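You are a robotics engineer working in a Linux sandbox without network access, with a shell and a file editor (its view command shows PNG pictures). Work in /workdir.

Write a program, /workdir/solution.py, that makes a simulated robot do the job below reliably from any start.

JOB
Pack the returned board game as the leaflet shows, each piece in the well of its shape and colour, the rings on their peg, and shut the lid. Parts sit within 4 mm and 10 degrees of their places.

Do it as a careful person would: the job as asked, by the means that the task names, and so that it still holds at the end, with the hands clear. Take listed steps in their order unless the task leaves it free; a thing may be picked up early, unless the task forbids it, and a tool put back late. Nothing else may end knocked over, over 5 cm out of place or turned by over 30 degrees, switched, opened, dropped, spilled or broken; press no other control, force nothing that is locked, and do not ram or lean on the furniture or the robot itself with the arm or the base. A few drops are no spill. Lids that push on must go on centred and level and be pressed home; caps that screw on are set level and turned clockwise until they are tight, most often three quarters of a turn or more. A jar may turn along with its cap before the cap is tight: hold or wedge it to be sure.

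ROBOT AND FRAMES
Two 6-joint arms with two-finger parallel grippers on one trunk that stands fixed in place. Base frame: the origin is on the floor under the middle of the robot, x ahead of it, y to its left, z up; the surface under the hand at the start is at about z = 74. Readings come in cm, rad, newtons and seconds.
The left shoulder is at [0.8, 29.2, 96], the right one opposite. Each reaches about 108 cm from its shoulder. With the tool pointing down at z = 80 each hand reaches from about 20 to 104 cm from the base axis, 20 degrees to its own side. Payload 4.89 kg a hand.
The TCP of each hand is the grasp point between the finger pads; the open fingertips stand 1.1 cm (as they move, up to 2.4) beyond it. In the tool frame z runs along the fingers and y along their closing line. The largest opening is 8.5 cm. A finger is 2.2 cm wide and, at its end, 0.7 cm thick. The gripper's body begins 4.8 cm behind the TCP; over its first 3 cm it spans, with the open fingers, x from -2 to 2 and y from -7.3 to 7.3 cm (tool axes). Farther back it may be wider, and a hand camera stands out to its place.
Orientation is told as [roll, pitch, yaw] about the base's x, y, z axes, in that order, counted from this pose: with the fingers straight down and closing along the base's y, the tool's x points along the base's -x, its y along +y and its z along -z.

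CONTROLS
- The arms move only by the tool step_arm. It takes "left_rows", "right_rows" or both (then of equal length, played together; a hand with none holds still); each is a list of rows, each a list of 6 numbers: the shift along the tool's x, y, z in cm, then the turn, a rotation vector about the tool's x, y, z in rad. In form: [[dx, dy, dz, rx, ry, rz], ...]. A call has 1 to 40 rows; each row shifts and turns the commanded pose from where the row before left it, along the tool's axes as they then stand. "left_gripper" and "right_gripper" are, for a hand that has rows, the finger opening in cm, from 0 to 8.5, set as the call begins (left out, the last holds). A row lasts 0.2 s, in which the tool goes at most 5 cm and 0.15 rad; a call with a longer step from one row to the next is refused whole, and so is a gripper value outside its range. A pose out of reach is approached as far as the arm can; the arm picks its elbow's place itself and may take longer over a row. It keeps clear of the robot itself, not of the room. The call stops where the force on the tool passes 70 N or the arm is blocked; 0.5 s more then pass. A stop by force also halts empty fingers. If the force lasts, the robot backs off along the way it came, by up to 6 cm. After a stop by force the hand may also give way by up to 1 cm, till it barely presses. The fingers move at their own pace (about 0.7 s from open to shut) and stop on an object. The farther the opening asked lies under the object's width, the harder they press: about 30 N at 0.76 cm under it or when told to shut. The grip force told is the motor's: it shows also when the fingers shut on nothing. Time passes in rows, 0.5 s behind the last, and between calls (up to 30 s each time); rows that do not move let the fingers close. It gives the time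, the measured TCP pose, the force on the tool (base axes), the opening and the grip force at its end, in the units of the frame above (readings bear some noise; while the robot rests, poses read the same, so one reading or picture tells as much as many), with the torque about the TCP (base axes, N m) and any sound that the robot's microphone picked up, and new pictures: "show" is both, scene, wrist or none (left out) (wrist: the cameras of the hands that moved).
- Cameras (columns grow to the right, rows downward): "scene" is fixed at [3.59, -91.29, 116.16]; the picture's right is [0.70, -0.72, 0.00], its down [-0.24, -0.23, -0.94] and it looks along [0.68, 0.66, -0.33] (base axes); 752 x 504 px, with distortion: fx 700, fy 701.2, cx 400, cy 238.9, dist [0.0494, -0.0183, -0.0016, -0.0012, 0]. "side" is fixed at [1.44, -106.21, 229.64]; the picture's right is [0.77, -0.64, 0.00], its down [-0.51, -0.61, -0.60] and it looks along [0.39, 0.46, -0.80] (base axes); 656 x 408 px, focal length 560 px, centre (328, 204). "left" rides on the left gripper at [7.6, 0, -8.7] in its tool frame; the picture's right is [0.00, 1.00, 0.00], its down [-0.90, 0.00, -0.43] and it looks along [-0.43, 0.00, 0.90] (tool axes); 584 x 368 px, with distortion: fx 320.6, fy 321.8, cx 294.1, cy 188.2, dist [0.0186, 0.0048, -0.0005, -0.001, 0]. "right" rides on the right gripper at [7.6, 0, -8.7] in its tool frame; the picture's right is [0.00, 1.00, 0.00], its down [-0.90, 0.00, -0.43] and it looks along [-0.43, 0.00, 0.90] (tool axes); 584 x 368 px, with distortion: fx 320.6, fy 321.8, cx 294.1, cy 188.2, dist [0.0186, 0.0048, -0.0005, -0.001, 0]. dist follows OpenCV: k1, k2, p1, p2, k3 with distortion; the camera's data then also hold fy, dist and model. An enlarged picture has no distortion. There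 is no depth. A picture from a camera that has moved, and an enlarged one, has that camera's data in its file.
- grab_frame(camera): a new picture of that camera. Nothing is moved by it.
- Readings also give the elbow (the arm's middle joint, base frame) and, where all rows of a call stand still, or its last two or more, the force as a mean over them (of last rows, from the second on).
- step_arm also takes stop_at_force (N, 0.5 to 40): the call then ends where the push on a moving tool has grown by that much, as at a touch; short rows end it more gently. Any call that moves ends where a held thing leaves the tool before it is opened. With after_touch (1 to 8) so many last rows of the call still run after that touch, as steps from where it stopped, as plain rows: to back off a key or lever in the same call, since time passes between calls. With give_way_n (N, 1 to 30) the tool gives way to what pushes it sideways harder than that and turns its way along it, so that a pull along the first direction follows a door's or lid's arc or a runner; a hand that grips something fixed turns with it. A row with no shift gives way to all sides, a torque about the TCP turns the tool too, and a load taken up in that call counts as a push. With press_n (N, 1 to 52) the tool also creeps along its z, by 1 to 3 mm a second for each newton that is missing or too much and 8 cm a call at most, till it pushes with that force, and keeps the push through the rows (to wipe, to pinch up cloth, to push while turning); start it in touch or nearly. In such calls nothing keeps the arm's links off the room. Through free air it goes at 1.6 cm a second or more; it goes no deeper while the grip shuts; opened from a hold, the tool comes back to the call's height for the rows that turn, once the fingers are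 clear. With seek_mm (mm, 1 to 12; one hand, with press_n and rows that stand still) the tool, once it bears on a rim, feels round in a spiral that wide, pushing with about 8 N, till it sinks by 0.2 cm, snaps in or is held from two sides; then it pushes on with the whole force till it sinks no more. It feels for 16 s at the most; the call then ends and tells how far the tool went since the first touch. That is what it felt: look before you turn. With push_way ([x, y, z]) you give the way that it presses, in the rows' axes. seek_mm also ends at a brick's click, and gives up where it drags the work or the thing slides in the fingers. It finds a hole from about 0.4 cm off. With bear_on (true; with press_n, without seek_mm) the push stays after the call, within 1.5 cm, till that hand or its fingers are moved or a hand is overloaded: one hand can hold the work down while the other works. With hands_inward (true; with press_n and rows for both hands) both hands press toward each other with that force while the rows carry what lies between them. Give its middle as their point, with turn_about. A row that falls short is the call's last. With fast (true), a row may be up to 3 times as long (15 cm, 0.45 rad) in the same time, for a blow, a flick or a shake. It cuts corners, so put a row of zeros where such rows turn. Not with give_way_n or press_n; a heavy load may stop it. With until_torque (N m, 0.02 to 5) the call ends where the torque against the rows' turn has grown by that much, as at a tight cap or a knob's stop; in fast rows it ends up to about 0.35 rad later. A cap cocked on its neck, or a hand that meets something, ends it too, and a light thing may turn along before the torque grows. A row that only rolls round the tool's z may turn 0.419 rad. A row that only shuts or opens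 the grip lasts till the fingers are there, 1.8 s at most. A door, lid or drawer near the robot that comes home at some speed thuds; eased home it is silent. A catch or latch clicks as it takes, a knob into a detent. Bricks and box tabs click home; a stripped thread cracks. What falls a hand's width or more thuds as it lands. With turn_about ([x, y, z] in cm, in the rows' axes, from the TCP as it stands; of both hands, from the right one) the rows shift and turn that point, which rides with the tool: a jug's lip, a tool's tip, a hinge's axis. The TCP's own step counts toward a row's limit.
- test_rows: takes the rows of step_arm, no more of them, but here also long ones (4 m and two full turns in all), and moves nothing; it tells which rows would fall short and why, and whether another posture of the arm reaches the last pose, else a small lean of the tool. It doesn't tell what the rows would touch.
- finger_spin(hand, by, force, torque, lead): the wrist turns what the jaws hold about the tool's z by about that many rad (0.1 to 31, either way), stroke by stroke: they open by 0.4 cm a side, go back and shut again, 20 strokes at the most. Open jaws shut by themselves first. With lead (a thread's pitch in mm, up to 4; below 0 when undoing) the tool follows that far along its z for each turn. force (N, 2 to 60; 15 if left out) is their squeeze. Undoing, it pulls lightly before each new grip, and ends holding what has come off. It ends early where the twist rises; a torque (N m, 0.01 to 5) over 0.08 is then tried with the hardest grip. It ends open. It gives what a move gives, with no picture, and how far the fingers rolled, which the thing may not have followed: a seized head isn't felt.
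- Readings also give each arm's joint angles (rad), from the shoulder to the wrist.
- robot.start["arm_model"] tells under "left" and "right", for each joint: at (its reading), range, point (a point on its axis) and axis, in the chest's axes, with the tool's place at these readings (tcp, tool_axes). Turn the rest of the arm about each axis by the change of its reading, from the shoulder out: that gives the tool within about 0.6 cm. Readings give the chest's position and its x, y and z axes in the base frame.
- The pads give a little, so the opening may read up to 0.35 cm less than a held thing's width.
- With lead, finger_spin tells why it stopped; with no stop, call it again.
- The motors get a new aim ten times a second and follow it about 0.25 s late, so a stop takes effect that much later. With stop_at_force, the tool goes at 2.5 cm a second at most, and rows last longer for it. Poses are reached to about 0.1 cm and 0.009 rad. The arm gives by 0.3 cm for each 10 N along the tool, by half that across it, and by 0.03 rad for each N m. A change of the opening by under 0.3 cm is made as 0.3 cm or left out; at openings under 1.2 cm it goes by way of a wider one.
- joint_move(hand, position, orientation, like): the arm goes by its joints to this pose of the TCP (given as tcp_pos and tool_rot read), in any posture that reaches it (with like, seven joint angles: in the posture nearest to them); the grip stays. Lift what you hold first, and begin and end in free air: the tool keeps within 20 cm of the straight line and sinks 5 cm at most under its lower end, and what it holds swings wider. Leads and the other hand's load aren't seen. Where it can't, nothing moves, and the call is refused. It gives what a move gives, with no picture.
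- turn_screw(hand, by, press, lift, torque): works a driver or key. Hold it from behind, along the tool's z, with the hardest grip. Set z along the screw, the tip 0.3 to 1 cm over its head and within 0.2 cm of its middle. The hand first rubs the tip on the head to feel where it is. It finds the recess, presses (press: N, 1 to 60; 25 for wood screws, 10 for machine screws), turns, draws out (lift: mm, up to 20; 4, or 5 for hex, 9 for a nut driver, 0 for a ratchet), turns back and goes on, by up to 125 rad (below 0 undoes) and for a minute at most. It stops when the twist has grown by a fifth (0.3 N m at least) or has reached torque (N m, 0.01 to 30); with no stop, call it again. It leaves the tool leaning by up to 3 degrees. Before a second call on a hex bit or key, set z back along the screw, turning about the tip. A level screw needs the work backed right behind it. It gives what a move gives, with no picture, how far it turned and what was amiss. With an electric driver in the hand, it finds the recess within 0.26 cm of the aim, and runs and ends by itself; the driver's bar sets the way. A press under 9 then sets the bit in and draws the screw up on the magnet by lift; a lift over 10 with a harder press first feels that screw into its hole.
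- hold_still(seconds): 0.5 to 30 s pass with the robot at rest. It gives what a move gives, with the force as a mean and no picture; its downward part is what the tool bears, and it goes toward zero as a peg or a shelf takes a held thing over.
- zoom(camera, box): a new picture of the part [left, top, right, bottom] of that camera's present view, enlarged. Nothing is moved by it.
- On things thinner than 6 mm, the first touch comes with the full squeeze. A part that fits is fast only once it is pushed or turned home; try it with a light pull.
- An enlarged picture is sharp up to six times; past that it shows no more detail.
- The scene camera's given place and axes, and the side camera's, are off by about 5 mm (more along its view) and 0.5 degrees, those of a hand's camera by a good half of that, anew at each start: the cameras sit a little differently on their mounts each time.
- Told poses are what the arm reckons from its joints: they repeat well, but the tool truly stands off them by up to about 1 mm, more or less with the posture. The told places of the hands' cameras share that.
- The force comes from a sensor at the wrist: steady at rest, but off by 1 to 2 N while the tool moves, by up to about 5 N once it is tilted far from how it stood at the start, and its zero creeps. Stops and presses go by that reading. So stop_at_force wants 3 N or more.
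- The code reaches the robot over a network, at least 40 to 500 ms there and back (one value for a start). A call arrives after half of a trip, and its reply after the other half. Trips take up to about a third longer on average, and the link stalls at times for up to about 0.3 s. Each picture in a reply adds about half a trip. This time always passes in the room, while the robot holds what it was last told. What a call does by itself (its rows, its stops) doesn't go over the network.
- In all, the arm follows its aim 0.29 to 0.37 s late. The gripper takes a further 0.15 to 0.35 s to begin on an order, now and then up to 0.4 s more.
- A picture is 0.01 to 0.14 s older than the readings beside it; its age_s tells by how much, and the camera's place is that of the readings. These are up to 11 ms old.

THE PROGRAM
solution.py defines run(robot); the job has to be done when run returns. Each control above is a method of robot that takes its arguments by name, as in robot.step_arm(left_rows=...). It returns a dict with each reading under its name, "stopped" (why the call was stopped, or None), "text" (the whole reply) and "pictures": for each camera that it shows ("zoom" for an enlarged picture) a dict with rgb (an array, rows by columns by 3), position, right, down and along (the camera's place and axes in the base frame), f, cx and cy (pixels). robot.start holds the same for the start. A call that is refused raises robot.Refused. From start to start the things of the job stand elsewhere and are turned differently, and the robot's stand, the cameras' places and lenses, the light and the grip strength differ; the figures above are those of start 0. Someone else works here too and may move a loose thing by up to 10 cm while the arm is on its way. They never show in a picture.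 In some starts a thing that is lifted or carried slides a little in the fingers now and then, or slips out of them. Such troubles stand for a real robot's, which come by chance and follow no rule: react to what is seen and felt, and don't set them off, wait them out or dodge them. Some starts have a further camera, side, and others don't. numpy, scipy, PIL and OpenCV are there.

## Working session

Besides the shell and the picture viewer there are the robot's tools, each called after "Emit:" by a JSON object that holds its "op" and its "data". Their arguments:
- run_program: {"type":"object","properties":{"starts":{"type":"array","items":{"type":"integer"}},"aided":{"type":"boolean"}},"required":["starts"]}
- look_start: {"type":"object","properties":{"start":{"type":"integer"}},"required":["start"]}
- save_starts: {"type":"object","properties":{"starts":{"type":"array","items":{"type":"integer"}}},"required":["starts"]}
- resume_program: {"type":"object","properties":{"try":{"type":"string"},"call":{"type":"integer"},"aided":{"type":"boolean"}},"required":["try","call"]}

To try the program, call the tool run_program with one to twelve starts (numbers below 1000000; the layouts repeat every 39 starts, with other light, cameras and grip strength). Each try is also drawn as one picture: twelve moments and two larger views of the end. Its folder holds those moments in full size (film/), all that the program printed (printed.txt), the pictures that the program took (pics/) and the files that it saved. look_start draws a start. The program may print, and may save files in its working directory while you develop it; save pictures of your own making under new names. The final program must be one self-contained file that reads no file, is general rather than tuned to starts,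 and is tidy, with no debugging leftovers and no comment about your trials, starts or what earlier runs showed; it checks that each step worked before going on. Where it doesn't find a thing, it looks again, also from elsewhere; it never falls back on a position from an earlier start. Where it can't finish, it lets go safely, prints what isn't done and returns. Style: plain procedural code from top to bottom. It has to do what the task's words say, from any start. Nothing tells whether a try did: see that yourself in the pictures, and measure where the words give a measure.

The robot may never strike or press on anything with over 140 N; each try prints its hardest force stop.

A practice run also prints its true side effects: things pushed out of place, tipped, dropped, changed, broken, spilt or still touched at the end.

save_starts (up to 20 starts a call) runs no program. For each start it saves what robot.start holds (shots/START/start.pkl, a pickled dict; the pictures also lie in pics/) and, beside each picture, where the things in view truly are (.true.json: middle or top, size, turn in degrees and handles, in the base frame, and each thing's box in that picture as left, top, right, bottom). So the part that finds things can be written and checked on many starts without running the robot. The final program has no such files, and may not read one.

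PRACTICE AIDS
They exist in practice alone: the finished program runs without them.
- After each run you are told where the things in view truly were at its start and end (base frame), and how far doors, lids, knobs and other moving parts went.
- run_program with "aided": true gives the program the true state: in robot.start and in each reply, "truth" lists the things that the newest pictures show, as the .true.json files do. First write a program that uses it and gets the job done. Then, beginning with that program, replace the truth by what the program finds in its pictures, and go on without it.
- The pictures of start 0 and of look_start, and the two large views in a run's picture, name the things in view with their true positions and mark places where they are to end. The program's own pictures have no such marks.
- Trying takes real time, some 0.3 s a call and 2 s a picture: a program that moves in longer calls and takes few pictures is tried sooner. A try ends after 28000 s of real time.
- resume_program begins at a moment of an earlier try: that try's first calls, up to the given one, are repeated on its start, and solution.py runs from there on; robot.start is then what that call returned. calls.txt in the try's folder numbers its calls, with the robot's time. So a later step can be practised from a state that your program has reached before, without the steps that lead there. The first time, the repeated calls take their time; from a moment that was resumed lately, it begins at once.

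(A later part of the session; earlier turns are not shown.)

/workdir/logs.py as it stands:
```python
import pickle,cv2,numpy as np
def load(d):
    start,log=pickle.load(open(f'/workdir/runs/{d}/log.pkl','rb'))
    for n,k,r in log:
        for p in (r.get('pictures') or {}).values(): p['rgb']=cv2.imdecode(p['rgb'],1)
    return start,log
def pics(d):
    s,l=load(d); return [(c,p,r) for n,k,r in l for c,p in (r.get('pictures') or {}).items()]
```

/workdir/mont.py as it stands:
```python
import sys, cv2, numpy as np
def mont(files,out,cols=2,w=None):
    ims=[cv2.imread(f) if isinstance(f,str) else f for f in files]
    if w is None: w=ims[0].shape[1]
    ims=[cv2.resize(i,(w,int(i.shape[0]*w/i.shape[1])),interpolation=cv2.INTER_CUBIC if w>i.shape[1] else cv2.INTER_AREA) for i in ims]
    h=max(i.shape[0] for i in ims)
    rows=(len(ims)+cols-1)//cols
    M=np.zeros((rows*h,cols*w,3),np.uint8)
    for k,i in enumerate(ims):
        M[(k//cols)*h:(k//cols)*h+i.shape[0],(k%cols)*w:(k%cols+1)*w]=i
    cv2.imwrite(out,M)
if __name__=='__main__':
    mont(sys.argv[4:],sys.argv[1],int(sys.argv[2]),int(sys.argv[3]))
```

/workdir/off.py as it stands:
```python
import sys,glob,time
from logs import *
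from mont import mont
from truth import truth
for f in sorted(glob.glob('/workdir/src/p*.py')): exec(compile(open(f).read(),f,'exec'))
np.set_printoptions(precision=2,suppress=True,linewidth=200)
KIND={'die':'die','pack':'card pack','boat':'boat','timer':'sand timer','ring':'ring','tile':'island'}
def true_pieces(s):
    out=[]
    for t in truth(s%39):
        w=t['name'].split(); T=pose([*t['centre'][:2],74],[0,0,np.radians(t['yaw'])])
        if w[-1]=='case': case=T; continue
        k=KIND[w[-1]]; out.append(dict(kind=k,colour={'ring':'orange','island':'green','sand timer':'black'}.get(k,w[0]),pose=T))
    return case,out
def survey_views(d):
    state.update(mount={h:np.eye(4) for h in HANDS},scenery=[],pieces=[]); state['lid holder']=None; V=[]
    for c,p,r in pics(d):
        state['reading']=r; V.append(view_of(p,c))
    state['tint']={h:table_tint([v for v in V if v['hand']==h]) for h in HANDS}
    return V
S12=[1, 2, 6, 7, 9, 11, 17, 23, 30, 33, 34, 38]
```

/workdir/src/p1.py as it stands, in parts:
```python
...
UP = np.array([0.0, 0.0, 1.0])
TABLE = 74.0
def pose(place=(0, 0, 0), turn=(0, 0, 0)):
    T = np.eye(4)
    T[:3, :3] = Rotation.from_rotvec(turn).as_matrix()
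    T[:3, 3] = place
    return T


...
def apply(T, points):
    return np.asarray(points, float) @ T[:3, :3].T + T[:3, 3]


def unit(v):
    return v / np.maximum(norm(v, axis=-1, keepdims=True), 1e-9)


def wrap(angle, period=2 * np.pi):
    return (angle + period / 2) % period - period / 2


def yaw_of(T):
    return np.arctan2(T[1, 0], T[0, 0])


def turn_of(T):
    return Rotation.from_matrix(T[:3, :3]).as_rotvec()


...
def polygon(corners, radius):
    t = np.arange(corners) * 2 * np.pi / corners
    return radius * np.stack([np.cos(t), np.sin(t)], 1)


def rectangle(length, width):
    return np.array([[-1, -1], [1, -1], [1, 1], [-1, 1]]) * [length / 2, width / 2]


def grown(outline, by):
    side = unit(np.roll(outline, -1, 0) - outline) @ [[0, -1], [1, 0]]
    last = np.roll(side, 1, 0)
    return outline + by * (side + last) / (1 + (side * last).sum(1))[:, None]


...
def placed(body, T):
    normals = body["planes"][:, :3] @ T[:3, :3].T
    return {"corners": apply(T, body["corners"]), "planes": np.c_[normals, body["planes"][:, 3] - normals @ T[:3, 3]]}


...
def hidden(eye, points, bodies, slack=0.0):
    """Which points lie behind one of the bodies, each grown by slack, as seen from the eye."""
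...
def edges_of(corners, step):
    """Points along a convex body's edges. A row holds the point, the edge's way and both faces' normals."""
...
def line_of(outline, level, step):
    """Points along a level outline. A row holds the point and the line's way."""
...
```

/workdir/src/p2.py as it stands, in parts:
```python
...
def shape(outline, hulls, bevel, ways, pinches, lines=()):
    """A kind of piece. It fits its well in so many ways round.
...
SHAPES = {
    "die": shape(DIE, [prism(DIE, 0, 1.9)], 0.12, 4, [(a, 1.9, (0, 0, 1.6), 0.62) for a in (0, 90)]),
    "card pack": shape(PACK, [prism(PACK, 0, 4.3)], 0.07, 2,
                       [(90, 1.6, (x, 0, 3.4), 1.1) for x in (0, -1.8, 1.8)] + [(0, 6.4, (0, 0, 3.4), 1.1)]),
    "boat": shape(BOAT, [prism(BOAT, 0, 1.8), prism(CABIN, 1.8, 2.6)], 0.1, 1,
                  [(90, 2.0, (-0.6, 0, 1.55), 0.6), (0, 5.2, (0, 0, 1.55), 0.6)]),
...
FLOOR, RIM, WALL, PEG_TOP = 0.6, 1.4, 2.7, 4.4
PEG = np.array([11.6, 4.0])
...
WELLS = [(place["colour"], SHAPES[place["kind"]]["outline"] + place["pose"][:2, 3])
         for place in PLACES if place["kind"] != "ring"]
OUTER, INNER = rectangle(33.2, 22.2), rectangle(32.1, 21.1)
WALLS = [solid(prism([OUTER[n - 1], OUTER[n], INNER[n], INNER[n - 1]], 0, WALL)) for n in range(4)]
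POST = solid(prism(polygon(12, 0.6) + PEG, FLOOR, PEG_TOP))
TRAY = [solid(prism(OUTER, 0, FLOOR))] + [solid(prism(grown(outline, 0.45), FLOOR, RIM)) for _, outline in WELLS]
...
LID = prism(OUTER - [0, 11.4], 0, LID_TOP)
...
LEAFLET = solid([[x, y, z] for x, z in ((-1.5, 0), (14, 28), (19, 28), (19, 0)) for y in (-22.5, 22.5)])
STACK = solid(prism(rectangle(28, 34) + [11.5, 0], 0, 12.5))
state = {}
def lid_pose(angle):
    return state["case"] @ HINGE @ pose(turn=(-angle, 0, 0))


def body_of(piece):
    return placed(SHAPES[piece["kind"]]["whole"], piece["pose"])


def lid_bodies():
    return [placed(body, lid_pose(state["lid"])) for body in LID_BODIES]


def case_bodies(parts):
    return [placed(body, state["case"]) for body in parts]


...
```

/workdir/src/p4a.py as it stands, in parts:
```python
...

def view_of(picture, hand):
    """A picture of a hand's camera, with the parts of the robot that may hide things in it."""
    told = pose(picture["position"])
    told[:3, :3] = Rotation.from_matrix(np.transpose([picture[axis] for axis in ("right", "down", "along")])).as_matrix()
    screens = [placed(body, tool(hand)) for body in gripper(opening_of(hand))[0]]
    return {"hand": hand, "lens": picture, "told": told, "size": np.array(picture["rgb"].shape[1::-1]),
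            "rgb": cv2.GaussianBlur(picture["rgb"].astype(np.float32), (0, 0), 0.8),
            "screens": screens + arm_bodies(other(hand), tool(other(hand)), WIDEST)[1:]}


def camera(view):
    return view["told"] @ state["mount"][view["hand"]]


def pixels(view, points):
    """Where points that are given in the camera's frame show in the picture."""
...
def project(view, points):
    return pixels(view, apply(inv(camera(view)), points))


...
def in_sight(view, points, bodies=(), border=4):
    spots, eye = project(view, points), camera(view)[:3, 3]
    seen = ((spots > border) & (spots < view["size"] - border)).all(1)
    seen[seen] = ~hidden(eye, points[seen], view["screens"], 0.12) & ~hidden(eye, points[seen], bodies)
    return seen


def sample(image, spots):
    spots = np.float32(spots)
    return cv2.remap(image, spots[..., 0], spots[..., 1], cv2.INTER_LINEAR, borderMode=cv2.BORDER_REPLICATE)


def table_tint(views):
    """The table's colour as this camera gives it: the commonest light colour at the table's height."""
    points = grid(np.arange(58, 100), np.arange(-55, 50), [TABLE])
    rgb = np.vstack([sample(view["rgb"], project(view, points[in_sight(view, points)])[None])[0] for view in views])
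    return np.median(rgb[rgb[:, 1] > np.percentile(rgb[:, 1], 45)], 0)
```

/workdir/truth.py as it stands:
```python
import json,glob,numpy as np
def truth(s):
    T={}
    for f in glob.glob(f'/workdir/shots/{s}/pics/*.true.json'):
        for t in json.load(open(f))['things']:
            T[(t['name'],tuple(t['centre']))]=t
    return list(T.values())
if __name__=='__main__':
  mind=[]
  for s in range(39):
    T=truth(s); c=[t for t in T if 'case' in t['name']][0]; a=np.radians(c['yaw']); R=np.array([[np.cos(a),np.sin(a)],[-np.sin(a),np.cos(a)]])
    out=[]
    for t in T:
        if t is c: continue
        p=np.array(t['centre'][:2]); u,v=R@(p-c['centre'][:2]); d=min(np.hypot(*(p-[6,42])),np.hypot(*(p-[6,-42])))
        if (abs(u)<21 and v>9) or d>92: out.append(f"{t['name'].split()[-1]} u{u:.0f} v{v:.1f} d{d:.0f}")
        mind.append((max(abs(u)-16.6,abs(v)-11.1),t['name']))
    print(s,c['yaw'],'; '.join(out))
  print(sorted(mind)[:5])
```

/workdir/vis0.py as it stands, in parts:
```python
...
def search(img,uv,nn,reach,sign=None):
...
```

```bash
cd /workdir; python3 - <<'E'
s=open('src/p4a.py').read()
s=s.replace('''    """The table's colour as this camera gives it: the commonest light colour at the table's height."""''','''    """The colour that this camera gives to a grey as light as the table, which is beige."""''')
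s=s.replace("45)], 0)\n","45)], 0) / np.float32([1, 0.975, 0.83])\n")
s+='''def colours(view):
    """A mask of the picture for each colour."""
    if "masks" not in view:
        hue, purity, light = cv2.split(cv2.cvtColor(view["rgb"] / state["tint"][view["hand"]], cv2.COLOR_RGB2HSV))
        masks = {name: ((hue - low) % 360 < high - low) & (purity > least) & (light > 0.13)
                 for name, (low, high, least) in HUES.items()}
        masks["table"] = (abs(hue - 52) < 25) & (abs(purity - 0.22) < 0.12) & (light > 0.35)
        weight = cv2.blur(np.float32(masks["table"]), (61, 61))
        light = light * (weight + 0.01) / (cv2.blur(light * masks["table"], (61, 61)) + 0.01)
        masks["pale"] = (purity < 0.11) & (light > 0.7)
        masks["white"] = (purity < 0.13) & (light > 1.14)
        masks["black"] = (light < 0.33) | ((light < 0.75) & ((purity < 0.1) | (abs(hue - 230) < 50) & (purity < 0.2)))
        view["masks"] = masks
    return view["masks"]


def edge_offsets(view, spots, normals, reach, signs):
    """How far along the normals the nearest strong edges lie, and how strong they are.

    A sign other than zero tells on which side the edge is lighter.
    """
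    steps = np.arange(-reach - 1, reach + 1.01, 0.5)
    lines = spots[:, None] + steps[:, None] * normals[:, None]
    profile = sum(sample(view["rgb"], lines + aside * normals[:, None, ::-1] * [-1, 1]) for aside in (-1.5, 0, 1.5)) / 3
    change, steps = profile[:, 2:] - profile[:, :-2], steps[2:-2]
    slope = np.where(signs[:, None] == 0, norm(change, axis=2), (change.sum(2) * signs[:, None] / 1.73).clip(0))
    before, here, after = slope[:, :-2], slope[:, 1:-1], slope[:, 2:]
    merit = np.where((here >= before) & (here > after), here * np.exp(-(steps / reach) ** 2), 0)
    best = np.arange(len(spots)), merit.argmax(1)
    shift = 0.25 * (before - after)[best] / np.minimum((before - 2 * here + after)[best], -1e-6)
    return steps[best[1]] + shift.clip(-0.5, 0.5), np.where(merit[best] > 0, here[best], 0)


def refine(views, T, marks, spread, reaches, axes=None, mount_spread=(0,) * 6):
    """Fit a body's pose to the edges in the views, and with mount_spread the camera's seat too.

    marks(view, pose) gives the visible edge points in the body's frame: point, way, sign and weight.
    The spreads tell how far the pose may be off along and about the axes; each reach is one round of search.
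    Returns the pose, the seat's change and the share of the points that lie on an edge.
    """
    axes = T if axes is None else axes
    spread = np.r_[spread, mount_spread]
    free = np.flatnonzero(spread)
    x = np.zeros(12)

    def guess(x):
        return axes @ pose(x[:3], x[3:6]) @ inv(axes) @ T, pose(x[6:9], x[9:])

    def misfit(x):
        body, seat = guess(x)
        return np.concatenate([((pixels(view, apply(inv(camera(view) @ seat) @ body, points)) - spots) * normals).sum(1)
                               for view, points, spots, normals, _ in matches])

    for reach in reaches:
        body, seat = guess(x)
        matches, count = [], 0
        for view in views:
            rows = marks(view, body)
            if len(rows) > 3:
                M = inv(camera(view) @ seat) @ body
                points = apply(M, rows[:, :3])
                spots = pixels(view, points)
                normals = unit(pixels(view, apply(M, rows[:, :3] + 0.01 * rows[:, 3:6])) - spots) @ [[0, 1], [-1, 0]]
                width = max(2, round(reach * view["lens"]["f"] / np.median(points[:, 2])))
                offsets, strength = edge_offsets(view, spots, normals, width, rows[:, 6])
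                good = strength > 3
                matches.append((view, rows[good, :3], (spots + offsets[:, None] * normals)[good], normals[good],
                                rows[good, 7] * (strength[good] / 12).clip(max=1)))
                count += rows[:, 7].sum()
        weights = np.concatenate([[]] + [match[4] for match in matches])
        if len(weights) < 8:
            return T, np.eye(4), 0.0
        errors = misfit(x)
        slopes = np.transpose([(misfit(x + 0.01 * spread * np.eye(12)[n]) - errors) / 0.01 for n in free])
        step = np.zeros(len(free))
        for scale in np.geomspace(width, max(0.6, width / 6), 6):
            weighted = slopes.T * weights / (1 + ((errors + slopes @ step) / scale) ** 2)
            step = -np.linalg.solve(weighted @ slopes + np.eye(len(free)), weighted @ errors + x[free] / spread[free])
        x[free] += step * spread[free]
    return *guess(x), np.sqrt(weights.clip(max=1))[abs(misfit(x)) < 1].sum() / count


def case_lines():
    """The case's edges: point, way, sign, how steeply the side below must face the eye, and which side it is."""
    lines = [(line_of(INNER, WALL, 1.2), 1, 0.05, -1), (line_of(OUTER, WALL, 1.2), 0, -99, 1),
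             (line_of(polygon(24, 1.75) + PEG, FLOOR, 1), -1, -99, 1)]
    for _, outline in WELLS:
        lines += [(line_of(outline, FLOOR, 0.5), -1, -0.1, -1), (line_of(grown(outline, 0.2), RIM, 0.5), 1, 0.15, -1),
                  (line_of(grown(outline, 0.445), RIM, 0.5), -1, 0.15, 1)]
    rows = np.vstack([np.c_[line, np.tile(more, (len(line), 1))] for line, *more in lines])
    return rows[rows[:, 1] < 11]


CASE_LINES = case_lines()


def case_marks(view, T):
    rows = CASE_LINES
    rays = apply(inv(T), camera(view)[:3, 3]) - rows[:, :3]
    facing = (np.cross(rows[:, 3:6], UP) * rays).sum(1) * rows[:, 8] / rays[:, 2]
    sharp = view["lens"]["f"] / norm(rays, axis=1) > 13
    rows = rows[(facing > rows[:, 7]) & (sharp | (rows[:, 2] != RIM))]
    points = apply(T, rows[:, :3] + 0.03 * UP)
    seen = in_sight(view, points, case_bodies(WALLS + [POST]) + lid_bodies(), 10)
    seen &= ~hidden(camera(view)[:3, 3], points, [body_of(piece) for piece in state["pieces"]], 0.25)
    return np.c_[rows[:, :7], np.ones(len(rows))][seen]


def lid_marks(view, T):
    rows = edges_of(LID, 1.2)
    rays = apply(inv(T), camera(view)[:3, 3]) - rows[:, :3]
    seen = np.maximum((rows[:, 6:9] * rays).sum(1), (rows[:, 9:] * rays).sum(1)) > 0
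    seen &= (rows[:, 1] < -2) & in_sight(view, apply(T, rows[:, :3]), state["scenery"])
    return np.c_[rows[:, :6], np.zeros(len(rows)), np.ones(len(rows))][seen]


def piece_marks(kind, bodies):
    """The marks of a kind of piece that stands among these bodies: its outline, its creases and its print."""
    form = SHAPES[kind]

    def marks(view, T):
        eye = apply(inv(T), camera(view)[:3, 3])
        points, ways, first, second = np.split(form["edges"], 4, 1)
        rays = unit(eye - points)
        a, b, bend = (first * rays).sum(1), (second * rays).sum(1), (first * second).sum(1)
        outline = a * b < 0
        across = unit(np.cross(ways, rays))
        across *= np.sign((across * (first + second)).sum(1))[:, None]
        across = np.where(outline[:, None], across, unit(first + second))
        rounded = points + form["bevel"] * (across - (first + second) / (1 + bend)[:, None])
        seen = (outline | (a > 0.1) & (b > 0.1) & (bend < 0.7)) & ~hidden(eye, points, form["bodies"], -0.03)
        rows = np.c_[rounded, ways, 0 * a, np.where(outline, 1, 0.3)][seen]
        if len(form["lines"]) and unit(eye - form["middle"])[2] > 0.6:
            rows = np.vstack([rows, np.c_[form["lines"], np.tile([0, 1], (len(form["lines"]), 1))]])
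        return rows[in_sight(view, apply(T, rows[:, :3]), bodies)]

    return marks


def find_print(views, level, patches, window, yaws, bodies=()):
    """Where on the table, and how well, a flat pattern of coloured patches matches the views."""
    xs, ys = np.arange(34, 140, 0.5), np.arange(-95, 80, 0.5)
    cells = np.stack([*np.meshgrid(xs, ys), np.full((len(ys), len(xs)), level)], -1)
    votes = {name: np.zeros(cells.shape[:2], np.float32) for name, _ in patches}
    looks = np.full(cells.shape[:2], 0.1, np.float32)
    for view in views:
        seen = in_sight(view, cells.reshape(-1, 3), bodies).reshape(looks.shape)
        spots = project(view, cells)
        looks += seen
        for name in votes:
            votes[name] += seen * sample(np.float32(colours(view)[name]), spots)
    half = int(2 * norm(window, axis=1).max()) + 1

    def drawn(outlines, yaw):
        canvas = np.zeros((2 * half + 1,) * 2, np.float32)
        for outline in outlines:
            corners = 2 * outline @ pose(turn=yaw * UP)[:2, :2].T + half
            cv2.fillConvexPoly(canvas, np.int32(16 * corners), 1, cv2.LINE_8, 4)
        return canvas

    results = []
    for yaw in yaws:
        match = 0
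        for name in votes:
            inside = drawn([outline for colour, outline in patches if colour == name], yaw)
            rest = drawn([window], yaw) * (1 - inside)
            kernel = inside / inside.sum() - rest / rest.sum()
            match = match + cv2.filter2D(votes[name] / looks, -1, kernel, borderType=cv2.BORDER_CONSTANT)
        best = cells.reshape(-1, 3)[match.argmax()]
        results.append((match.max() / len(votes), pose((*best[:2], TABLE), yaw * UP)))
    return max(results, key=lambda result: result[0])


ON_TABLE = (1, 1, 0, 0, 0, 0.3)


def find_case(views):
    """Find the case by its wells' colours and tell how far its lid stands open."""
    patches = [(colour, outline) for colour, outline in WELLS if colour not in ("white", "black")]
    match, state["case"] = find_print(views, TABLE + 1, patches, INNER, np.radians(np.arange(0, 360, 4)))
    state["case"], _, support = refine(views, state["case"], case_marks, ON_TABLE, (1.2, 0.8, 0.5, 0.3))
    return match, support


def measure_lid(views, angles):
    """The angle at which the lid's edges fit the views best, and the share of them that fit."""
    fits = [refine(views, lid_pose(angle), lid_marks, (0, 0, 0, 0.1, 0, 0), (1.5, 0.7, 0.4)) for angle in angles]
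    T, _, support = max(fits, key=lambda fit: fit[2])
    return -turn_of(inv(lid_pose(0)) @ T)[0], support


def find_scenery(views):
    """The leaflet and the stack of boxes, by the foot of their fronts."""
    found = []
    for colour, width, body in (("pale", 42, LEAFLET), ("yellow", 28, STACK)):
        match, T = find_print(views, TABLE, [(colour, rectangle(2.5, width) + [1.25, 0])],
                              rectangle(6.5, width + 10) - [0.75, 0], np.radians(np.arange(-24, 25, 2)),
                              lid_bodies() + case_bodies(WALLS + TRAY[:1]))
        print(colour, round(match,2), T[:2,3], np.degrees(yaw_of(T)).round())
        if match > 0.2:
            found.append(placed(body, T))
    return found


'''
s=s.replace('''def view_of(''','''HUES = {"red": (-25, 12, 0.3), "orange": (12, 37, 0.36), "yellow": (37, 68, 0.39), "green": (85, 165, 0.22),
        "teal": (165, 203, 0.25), "blue": (203, 243, 0.3), "purple": (248, 300, 0.25)}


def view_of(''')
open('src/p4a.py','w').write(s)
E
cat >> off.py <<'E'
def draw_body(im,v,b,col=(255,0,255),k=1):
    h=cv2.convexHull(np.float32(project(v,b['corners']))); cv2.polylines(im,[np.int32(((h+.5)*k-.5)*16)],True,col,1,cv2.LINE_AA,4)
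def draw_pts(im,v,Q,col=(0,0,255),k=1):
    for q in project(v,Q): cv2.circle(im,tuple(np.int32(((q+.5)*k-.5)*16)),14,col,-1,cv2.LINE_AA,4)
def bgr(v,k=1): return cv2.resize(np.ascontiguousarray(v['lens']['rgb'][...,::-1]),None,fx=k,fy=k,interpolation=cv2.INTER_CUBIC)
E
cat > c2.py <<'E'
exec(open('off.py').read())
ims=[]
for s in S12:
    V=survey_views(f'008_start{s}'); C,P=true_pieces(s); state['lid']=np.radians(115)
    t=time.time(); m=find_case(V); t1=time.time(); a=measure_lid(V,np.radians([90,98,106,114,122,130])); t2=time.time()
    state['scenery']=find_scenery(V)
    print(s,np.round(m,2),(state['case']-C)[:2,3],np.degrees(wrap(yaw_of(state['case'])-yaw_of(C))).round(1),'lid',np.degrees(a[0]).round(1),round(a[1],2),np.round([t1-t,t2-t1,time.time()-t2],1))
    if s in (2,11,17,33,34,30):
      for v in (V[1],V[4]):
        im=bgr(v)
        for b in state['scenery']+lid_bodies()+v['screens'][:4]: draw_body(im,v,b)
        ims.append(im)
mont(ims,'v/a.png',3)
E
python3 c2.py
```

```text
pale 0.81 [98.  29.5] -4.0
yellow 0.8 [45.5 52.5] 0.0
1 [0.72 0.7 ] [ 0.15 -0.14] 0.1 lid 114.5 0.51 [1.9 0.4 0.4]
pale 0.8 [94.  30.5] 4.0
yellow 0.81 [45.5 50. ] 0.0
2 [0.76 0.87] [-0.08 -0.27] 0.0 lid 115.1 0.47 [1.9 0.4 0.4]
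pale 0.68 [108.   29.5] -8.0
yellow 0.83 [45.5 60.5] 0.0
6 [0.73 0.74] [-0.    0.13] 0.1 lid 114.5 0.78 [1.9 0.4 0.4]
pale 0.78 [96.  32.5] 2.0
yellow 0.8 [45. 50.] 0.0
7 [0.78 0.8 ] [-0.12 -0.21] 0.3 lid 115.1 0.66 [1.8 0.4 0.4]
pale 0.82 [98.5 33.5] -4.0
yellow 0.82 [45.5 61. ] 0.0
9 [0.59 0.44] [-0.31 -0.19] 0.2 lid 115.2 0.33 [1.9 0.4 0.4]
pale 0.83 [104.5  23.5] 4.0
yellow 0.82 [45.5 53.5] 0.0
11 [0.7  0.65] [ 0.22 -0.12] -0.2 lid 114.0 0.56 [1.8 0.4 0.3]
pale 0.81 [100.  36.] 8.0
yellow 0.83 [103.5 -42.5] -2.0
17 [0.78 0.63] [-0.11 -0.09] 0.5 lid 113.7 0.8 [1.8 0.4 0.4]
pale 0.79 [100.5  32. ] 0.0
yellow 0.82 [103.5 -42.5] 0.0
23 [0.72 0.54] [ 0.   -0.26] -0.4 lid 116.3 0.47 [2.  0.5 0.4]
pale 0.6 [99. 20.] 2.0
yellow 0.82 [45.5 60.5] 0.0
30 [0.72 0.59] [-0.43  0.13] 0.1 lid 116.3 0.67 [1.9 0.4 0.3]
pale 0.77 [105.  37.] -4.0
yellow 0.82 [109. -37.] 0.0
33 [0.79 0.59] [0.36 0.03] -0.2 lid 112.5 0.84 [1.8 0.4 0.4]
pale 0.86 [91.5 23.5] 0.0
yellow 0.78 [ 98.5 -58.5] 0.0
34 [0.76 0.58] [-0.44 -0.15] 0.3 lid 114.1 0.31 [1.8 0.4 0.4]
pale 0.83 [102.  25.] 8.0
yellow 0.8 [103.5 -47. ] 0.0
38 [0.77 0.47] [-0.2   0.17] -0.4 lid 114.2 0.65 [2.  0.5 0.4]
```

View /workdir/v/a.png

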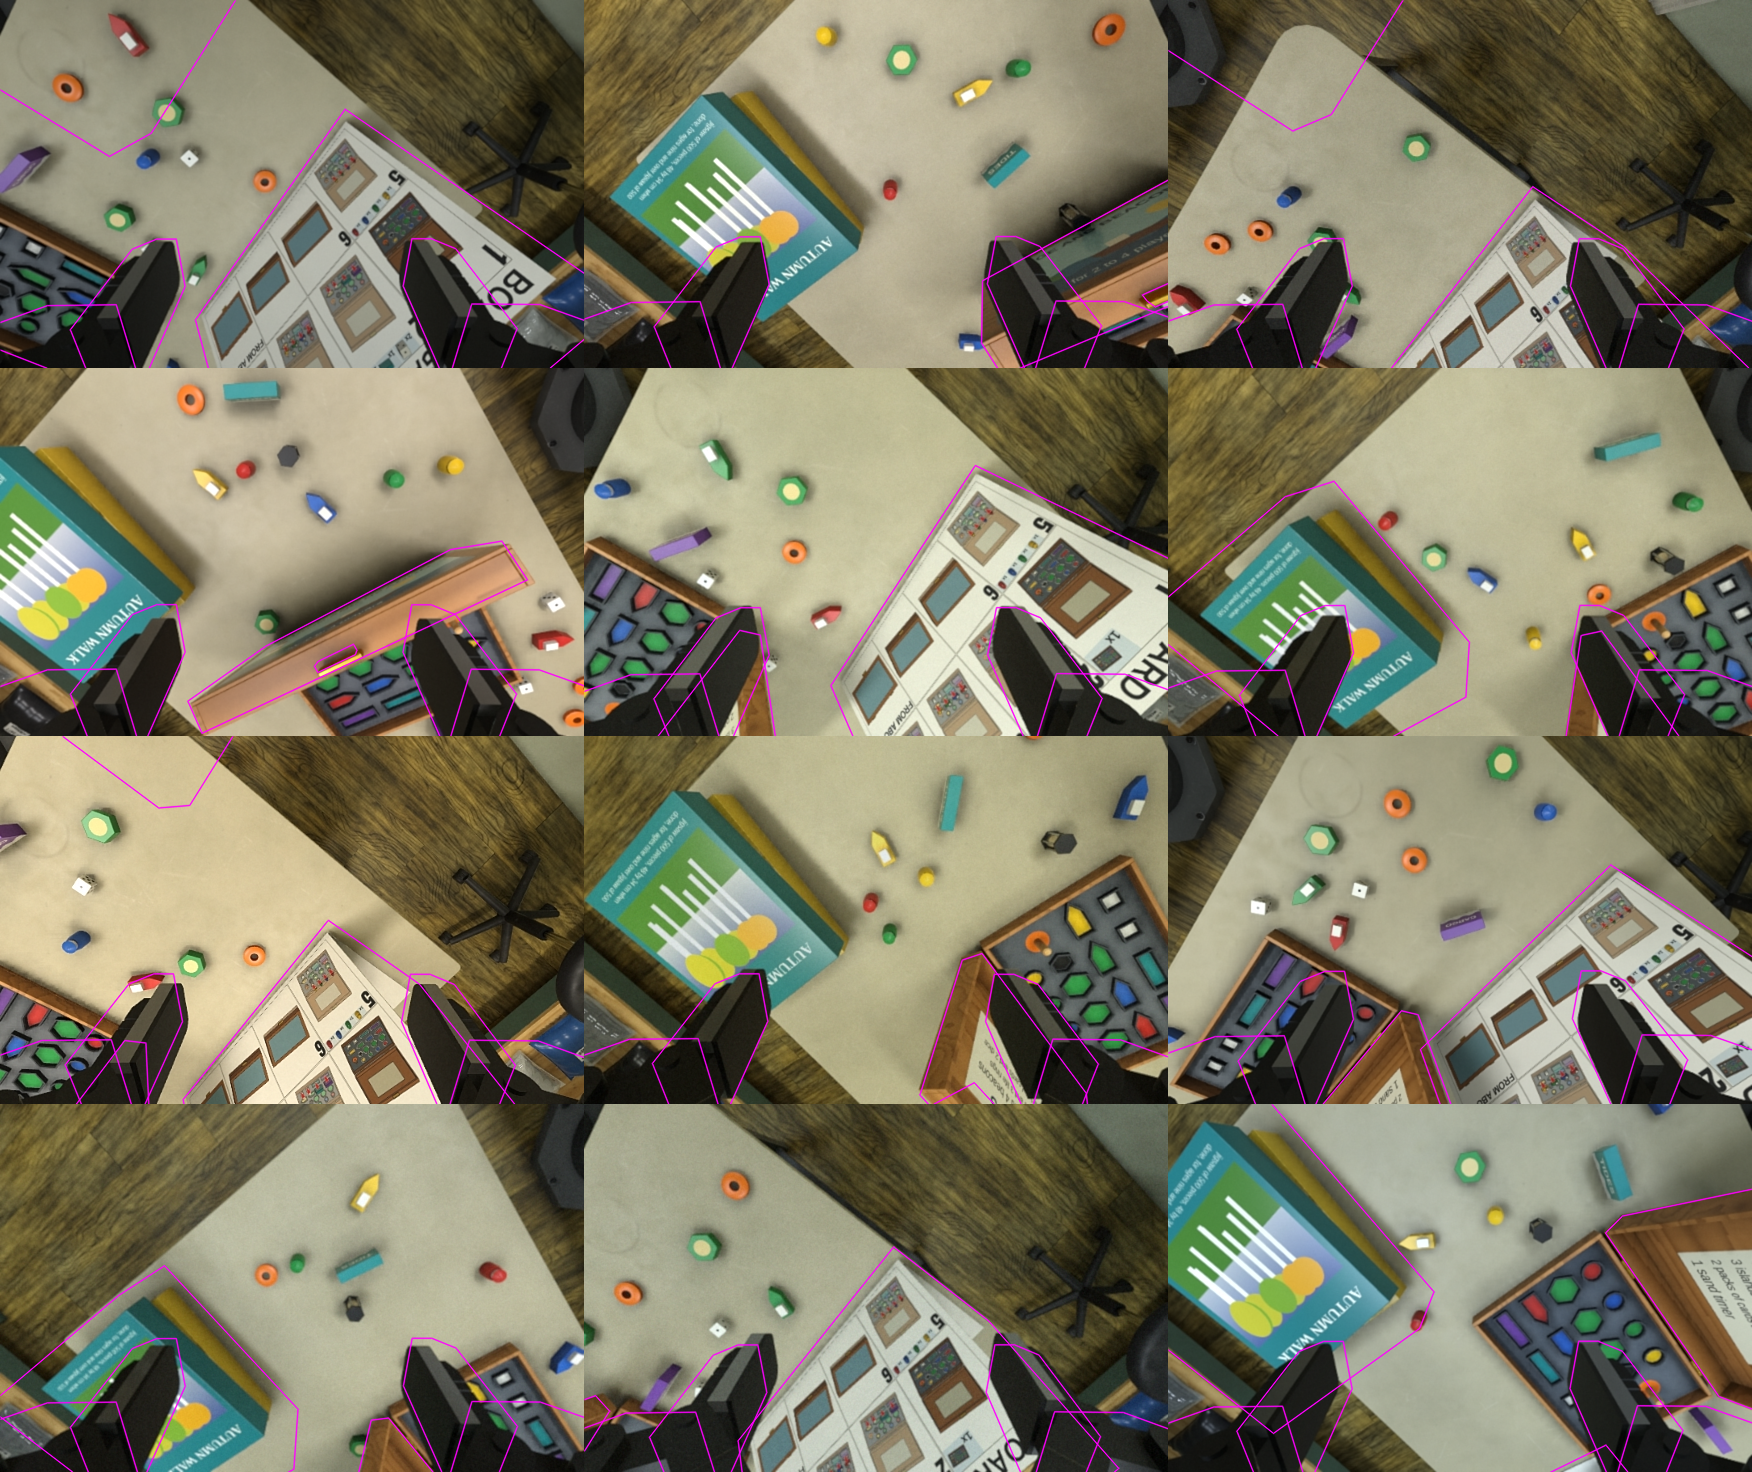

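```bash
cd /workdir; cat > c3.py <<'E'
exec(open('off.py').read())
ims=[]
def rect(v,c,z,half=22,k=10):
    t=np.arange(-half,half,1/k); X,Y=np.meshgrid(c[0]+t,c[1]+t)
    im=sample(v['lens']['rgb'],project(v,np.stack([X,Y,0*X+z],-1)))[...,::-1].copy()
    for i in range(-20,21,5):
        p=int((half+i)*k); im[p,::3]=255; im[::3,p]=255
    return im
for s,c in ((17,(103.5,-42.5)),(23,(103.5,-42.5)),(34,(98.5,-58.5)),(38,(103.5,-47))):
    V=survey_views(f'008_start{s}'); c=np.array(c)+[10,0]
    ims+=[rect(V[4],c,74),rect(V[4],c,79.5),rect(V[4],c,85),rect(V[5],c,85)]
mont(ims,'v/a.png',4)
E
python3 c3.py
```

```text
(no output)
```

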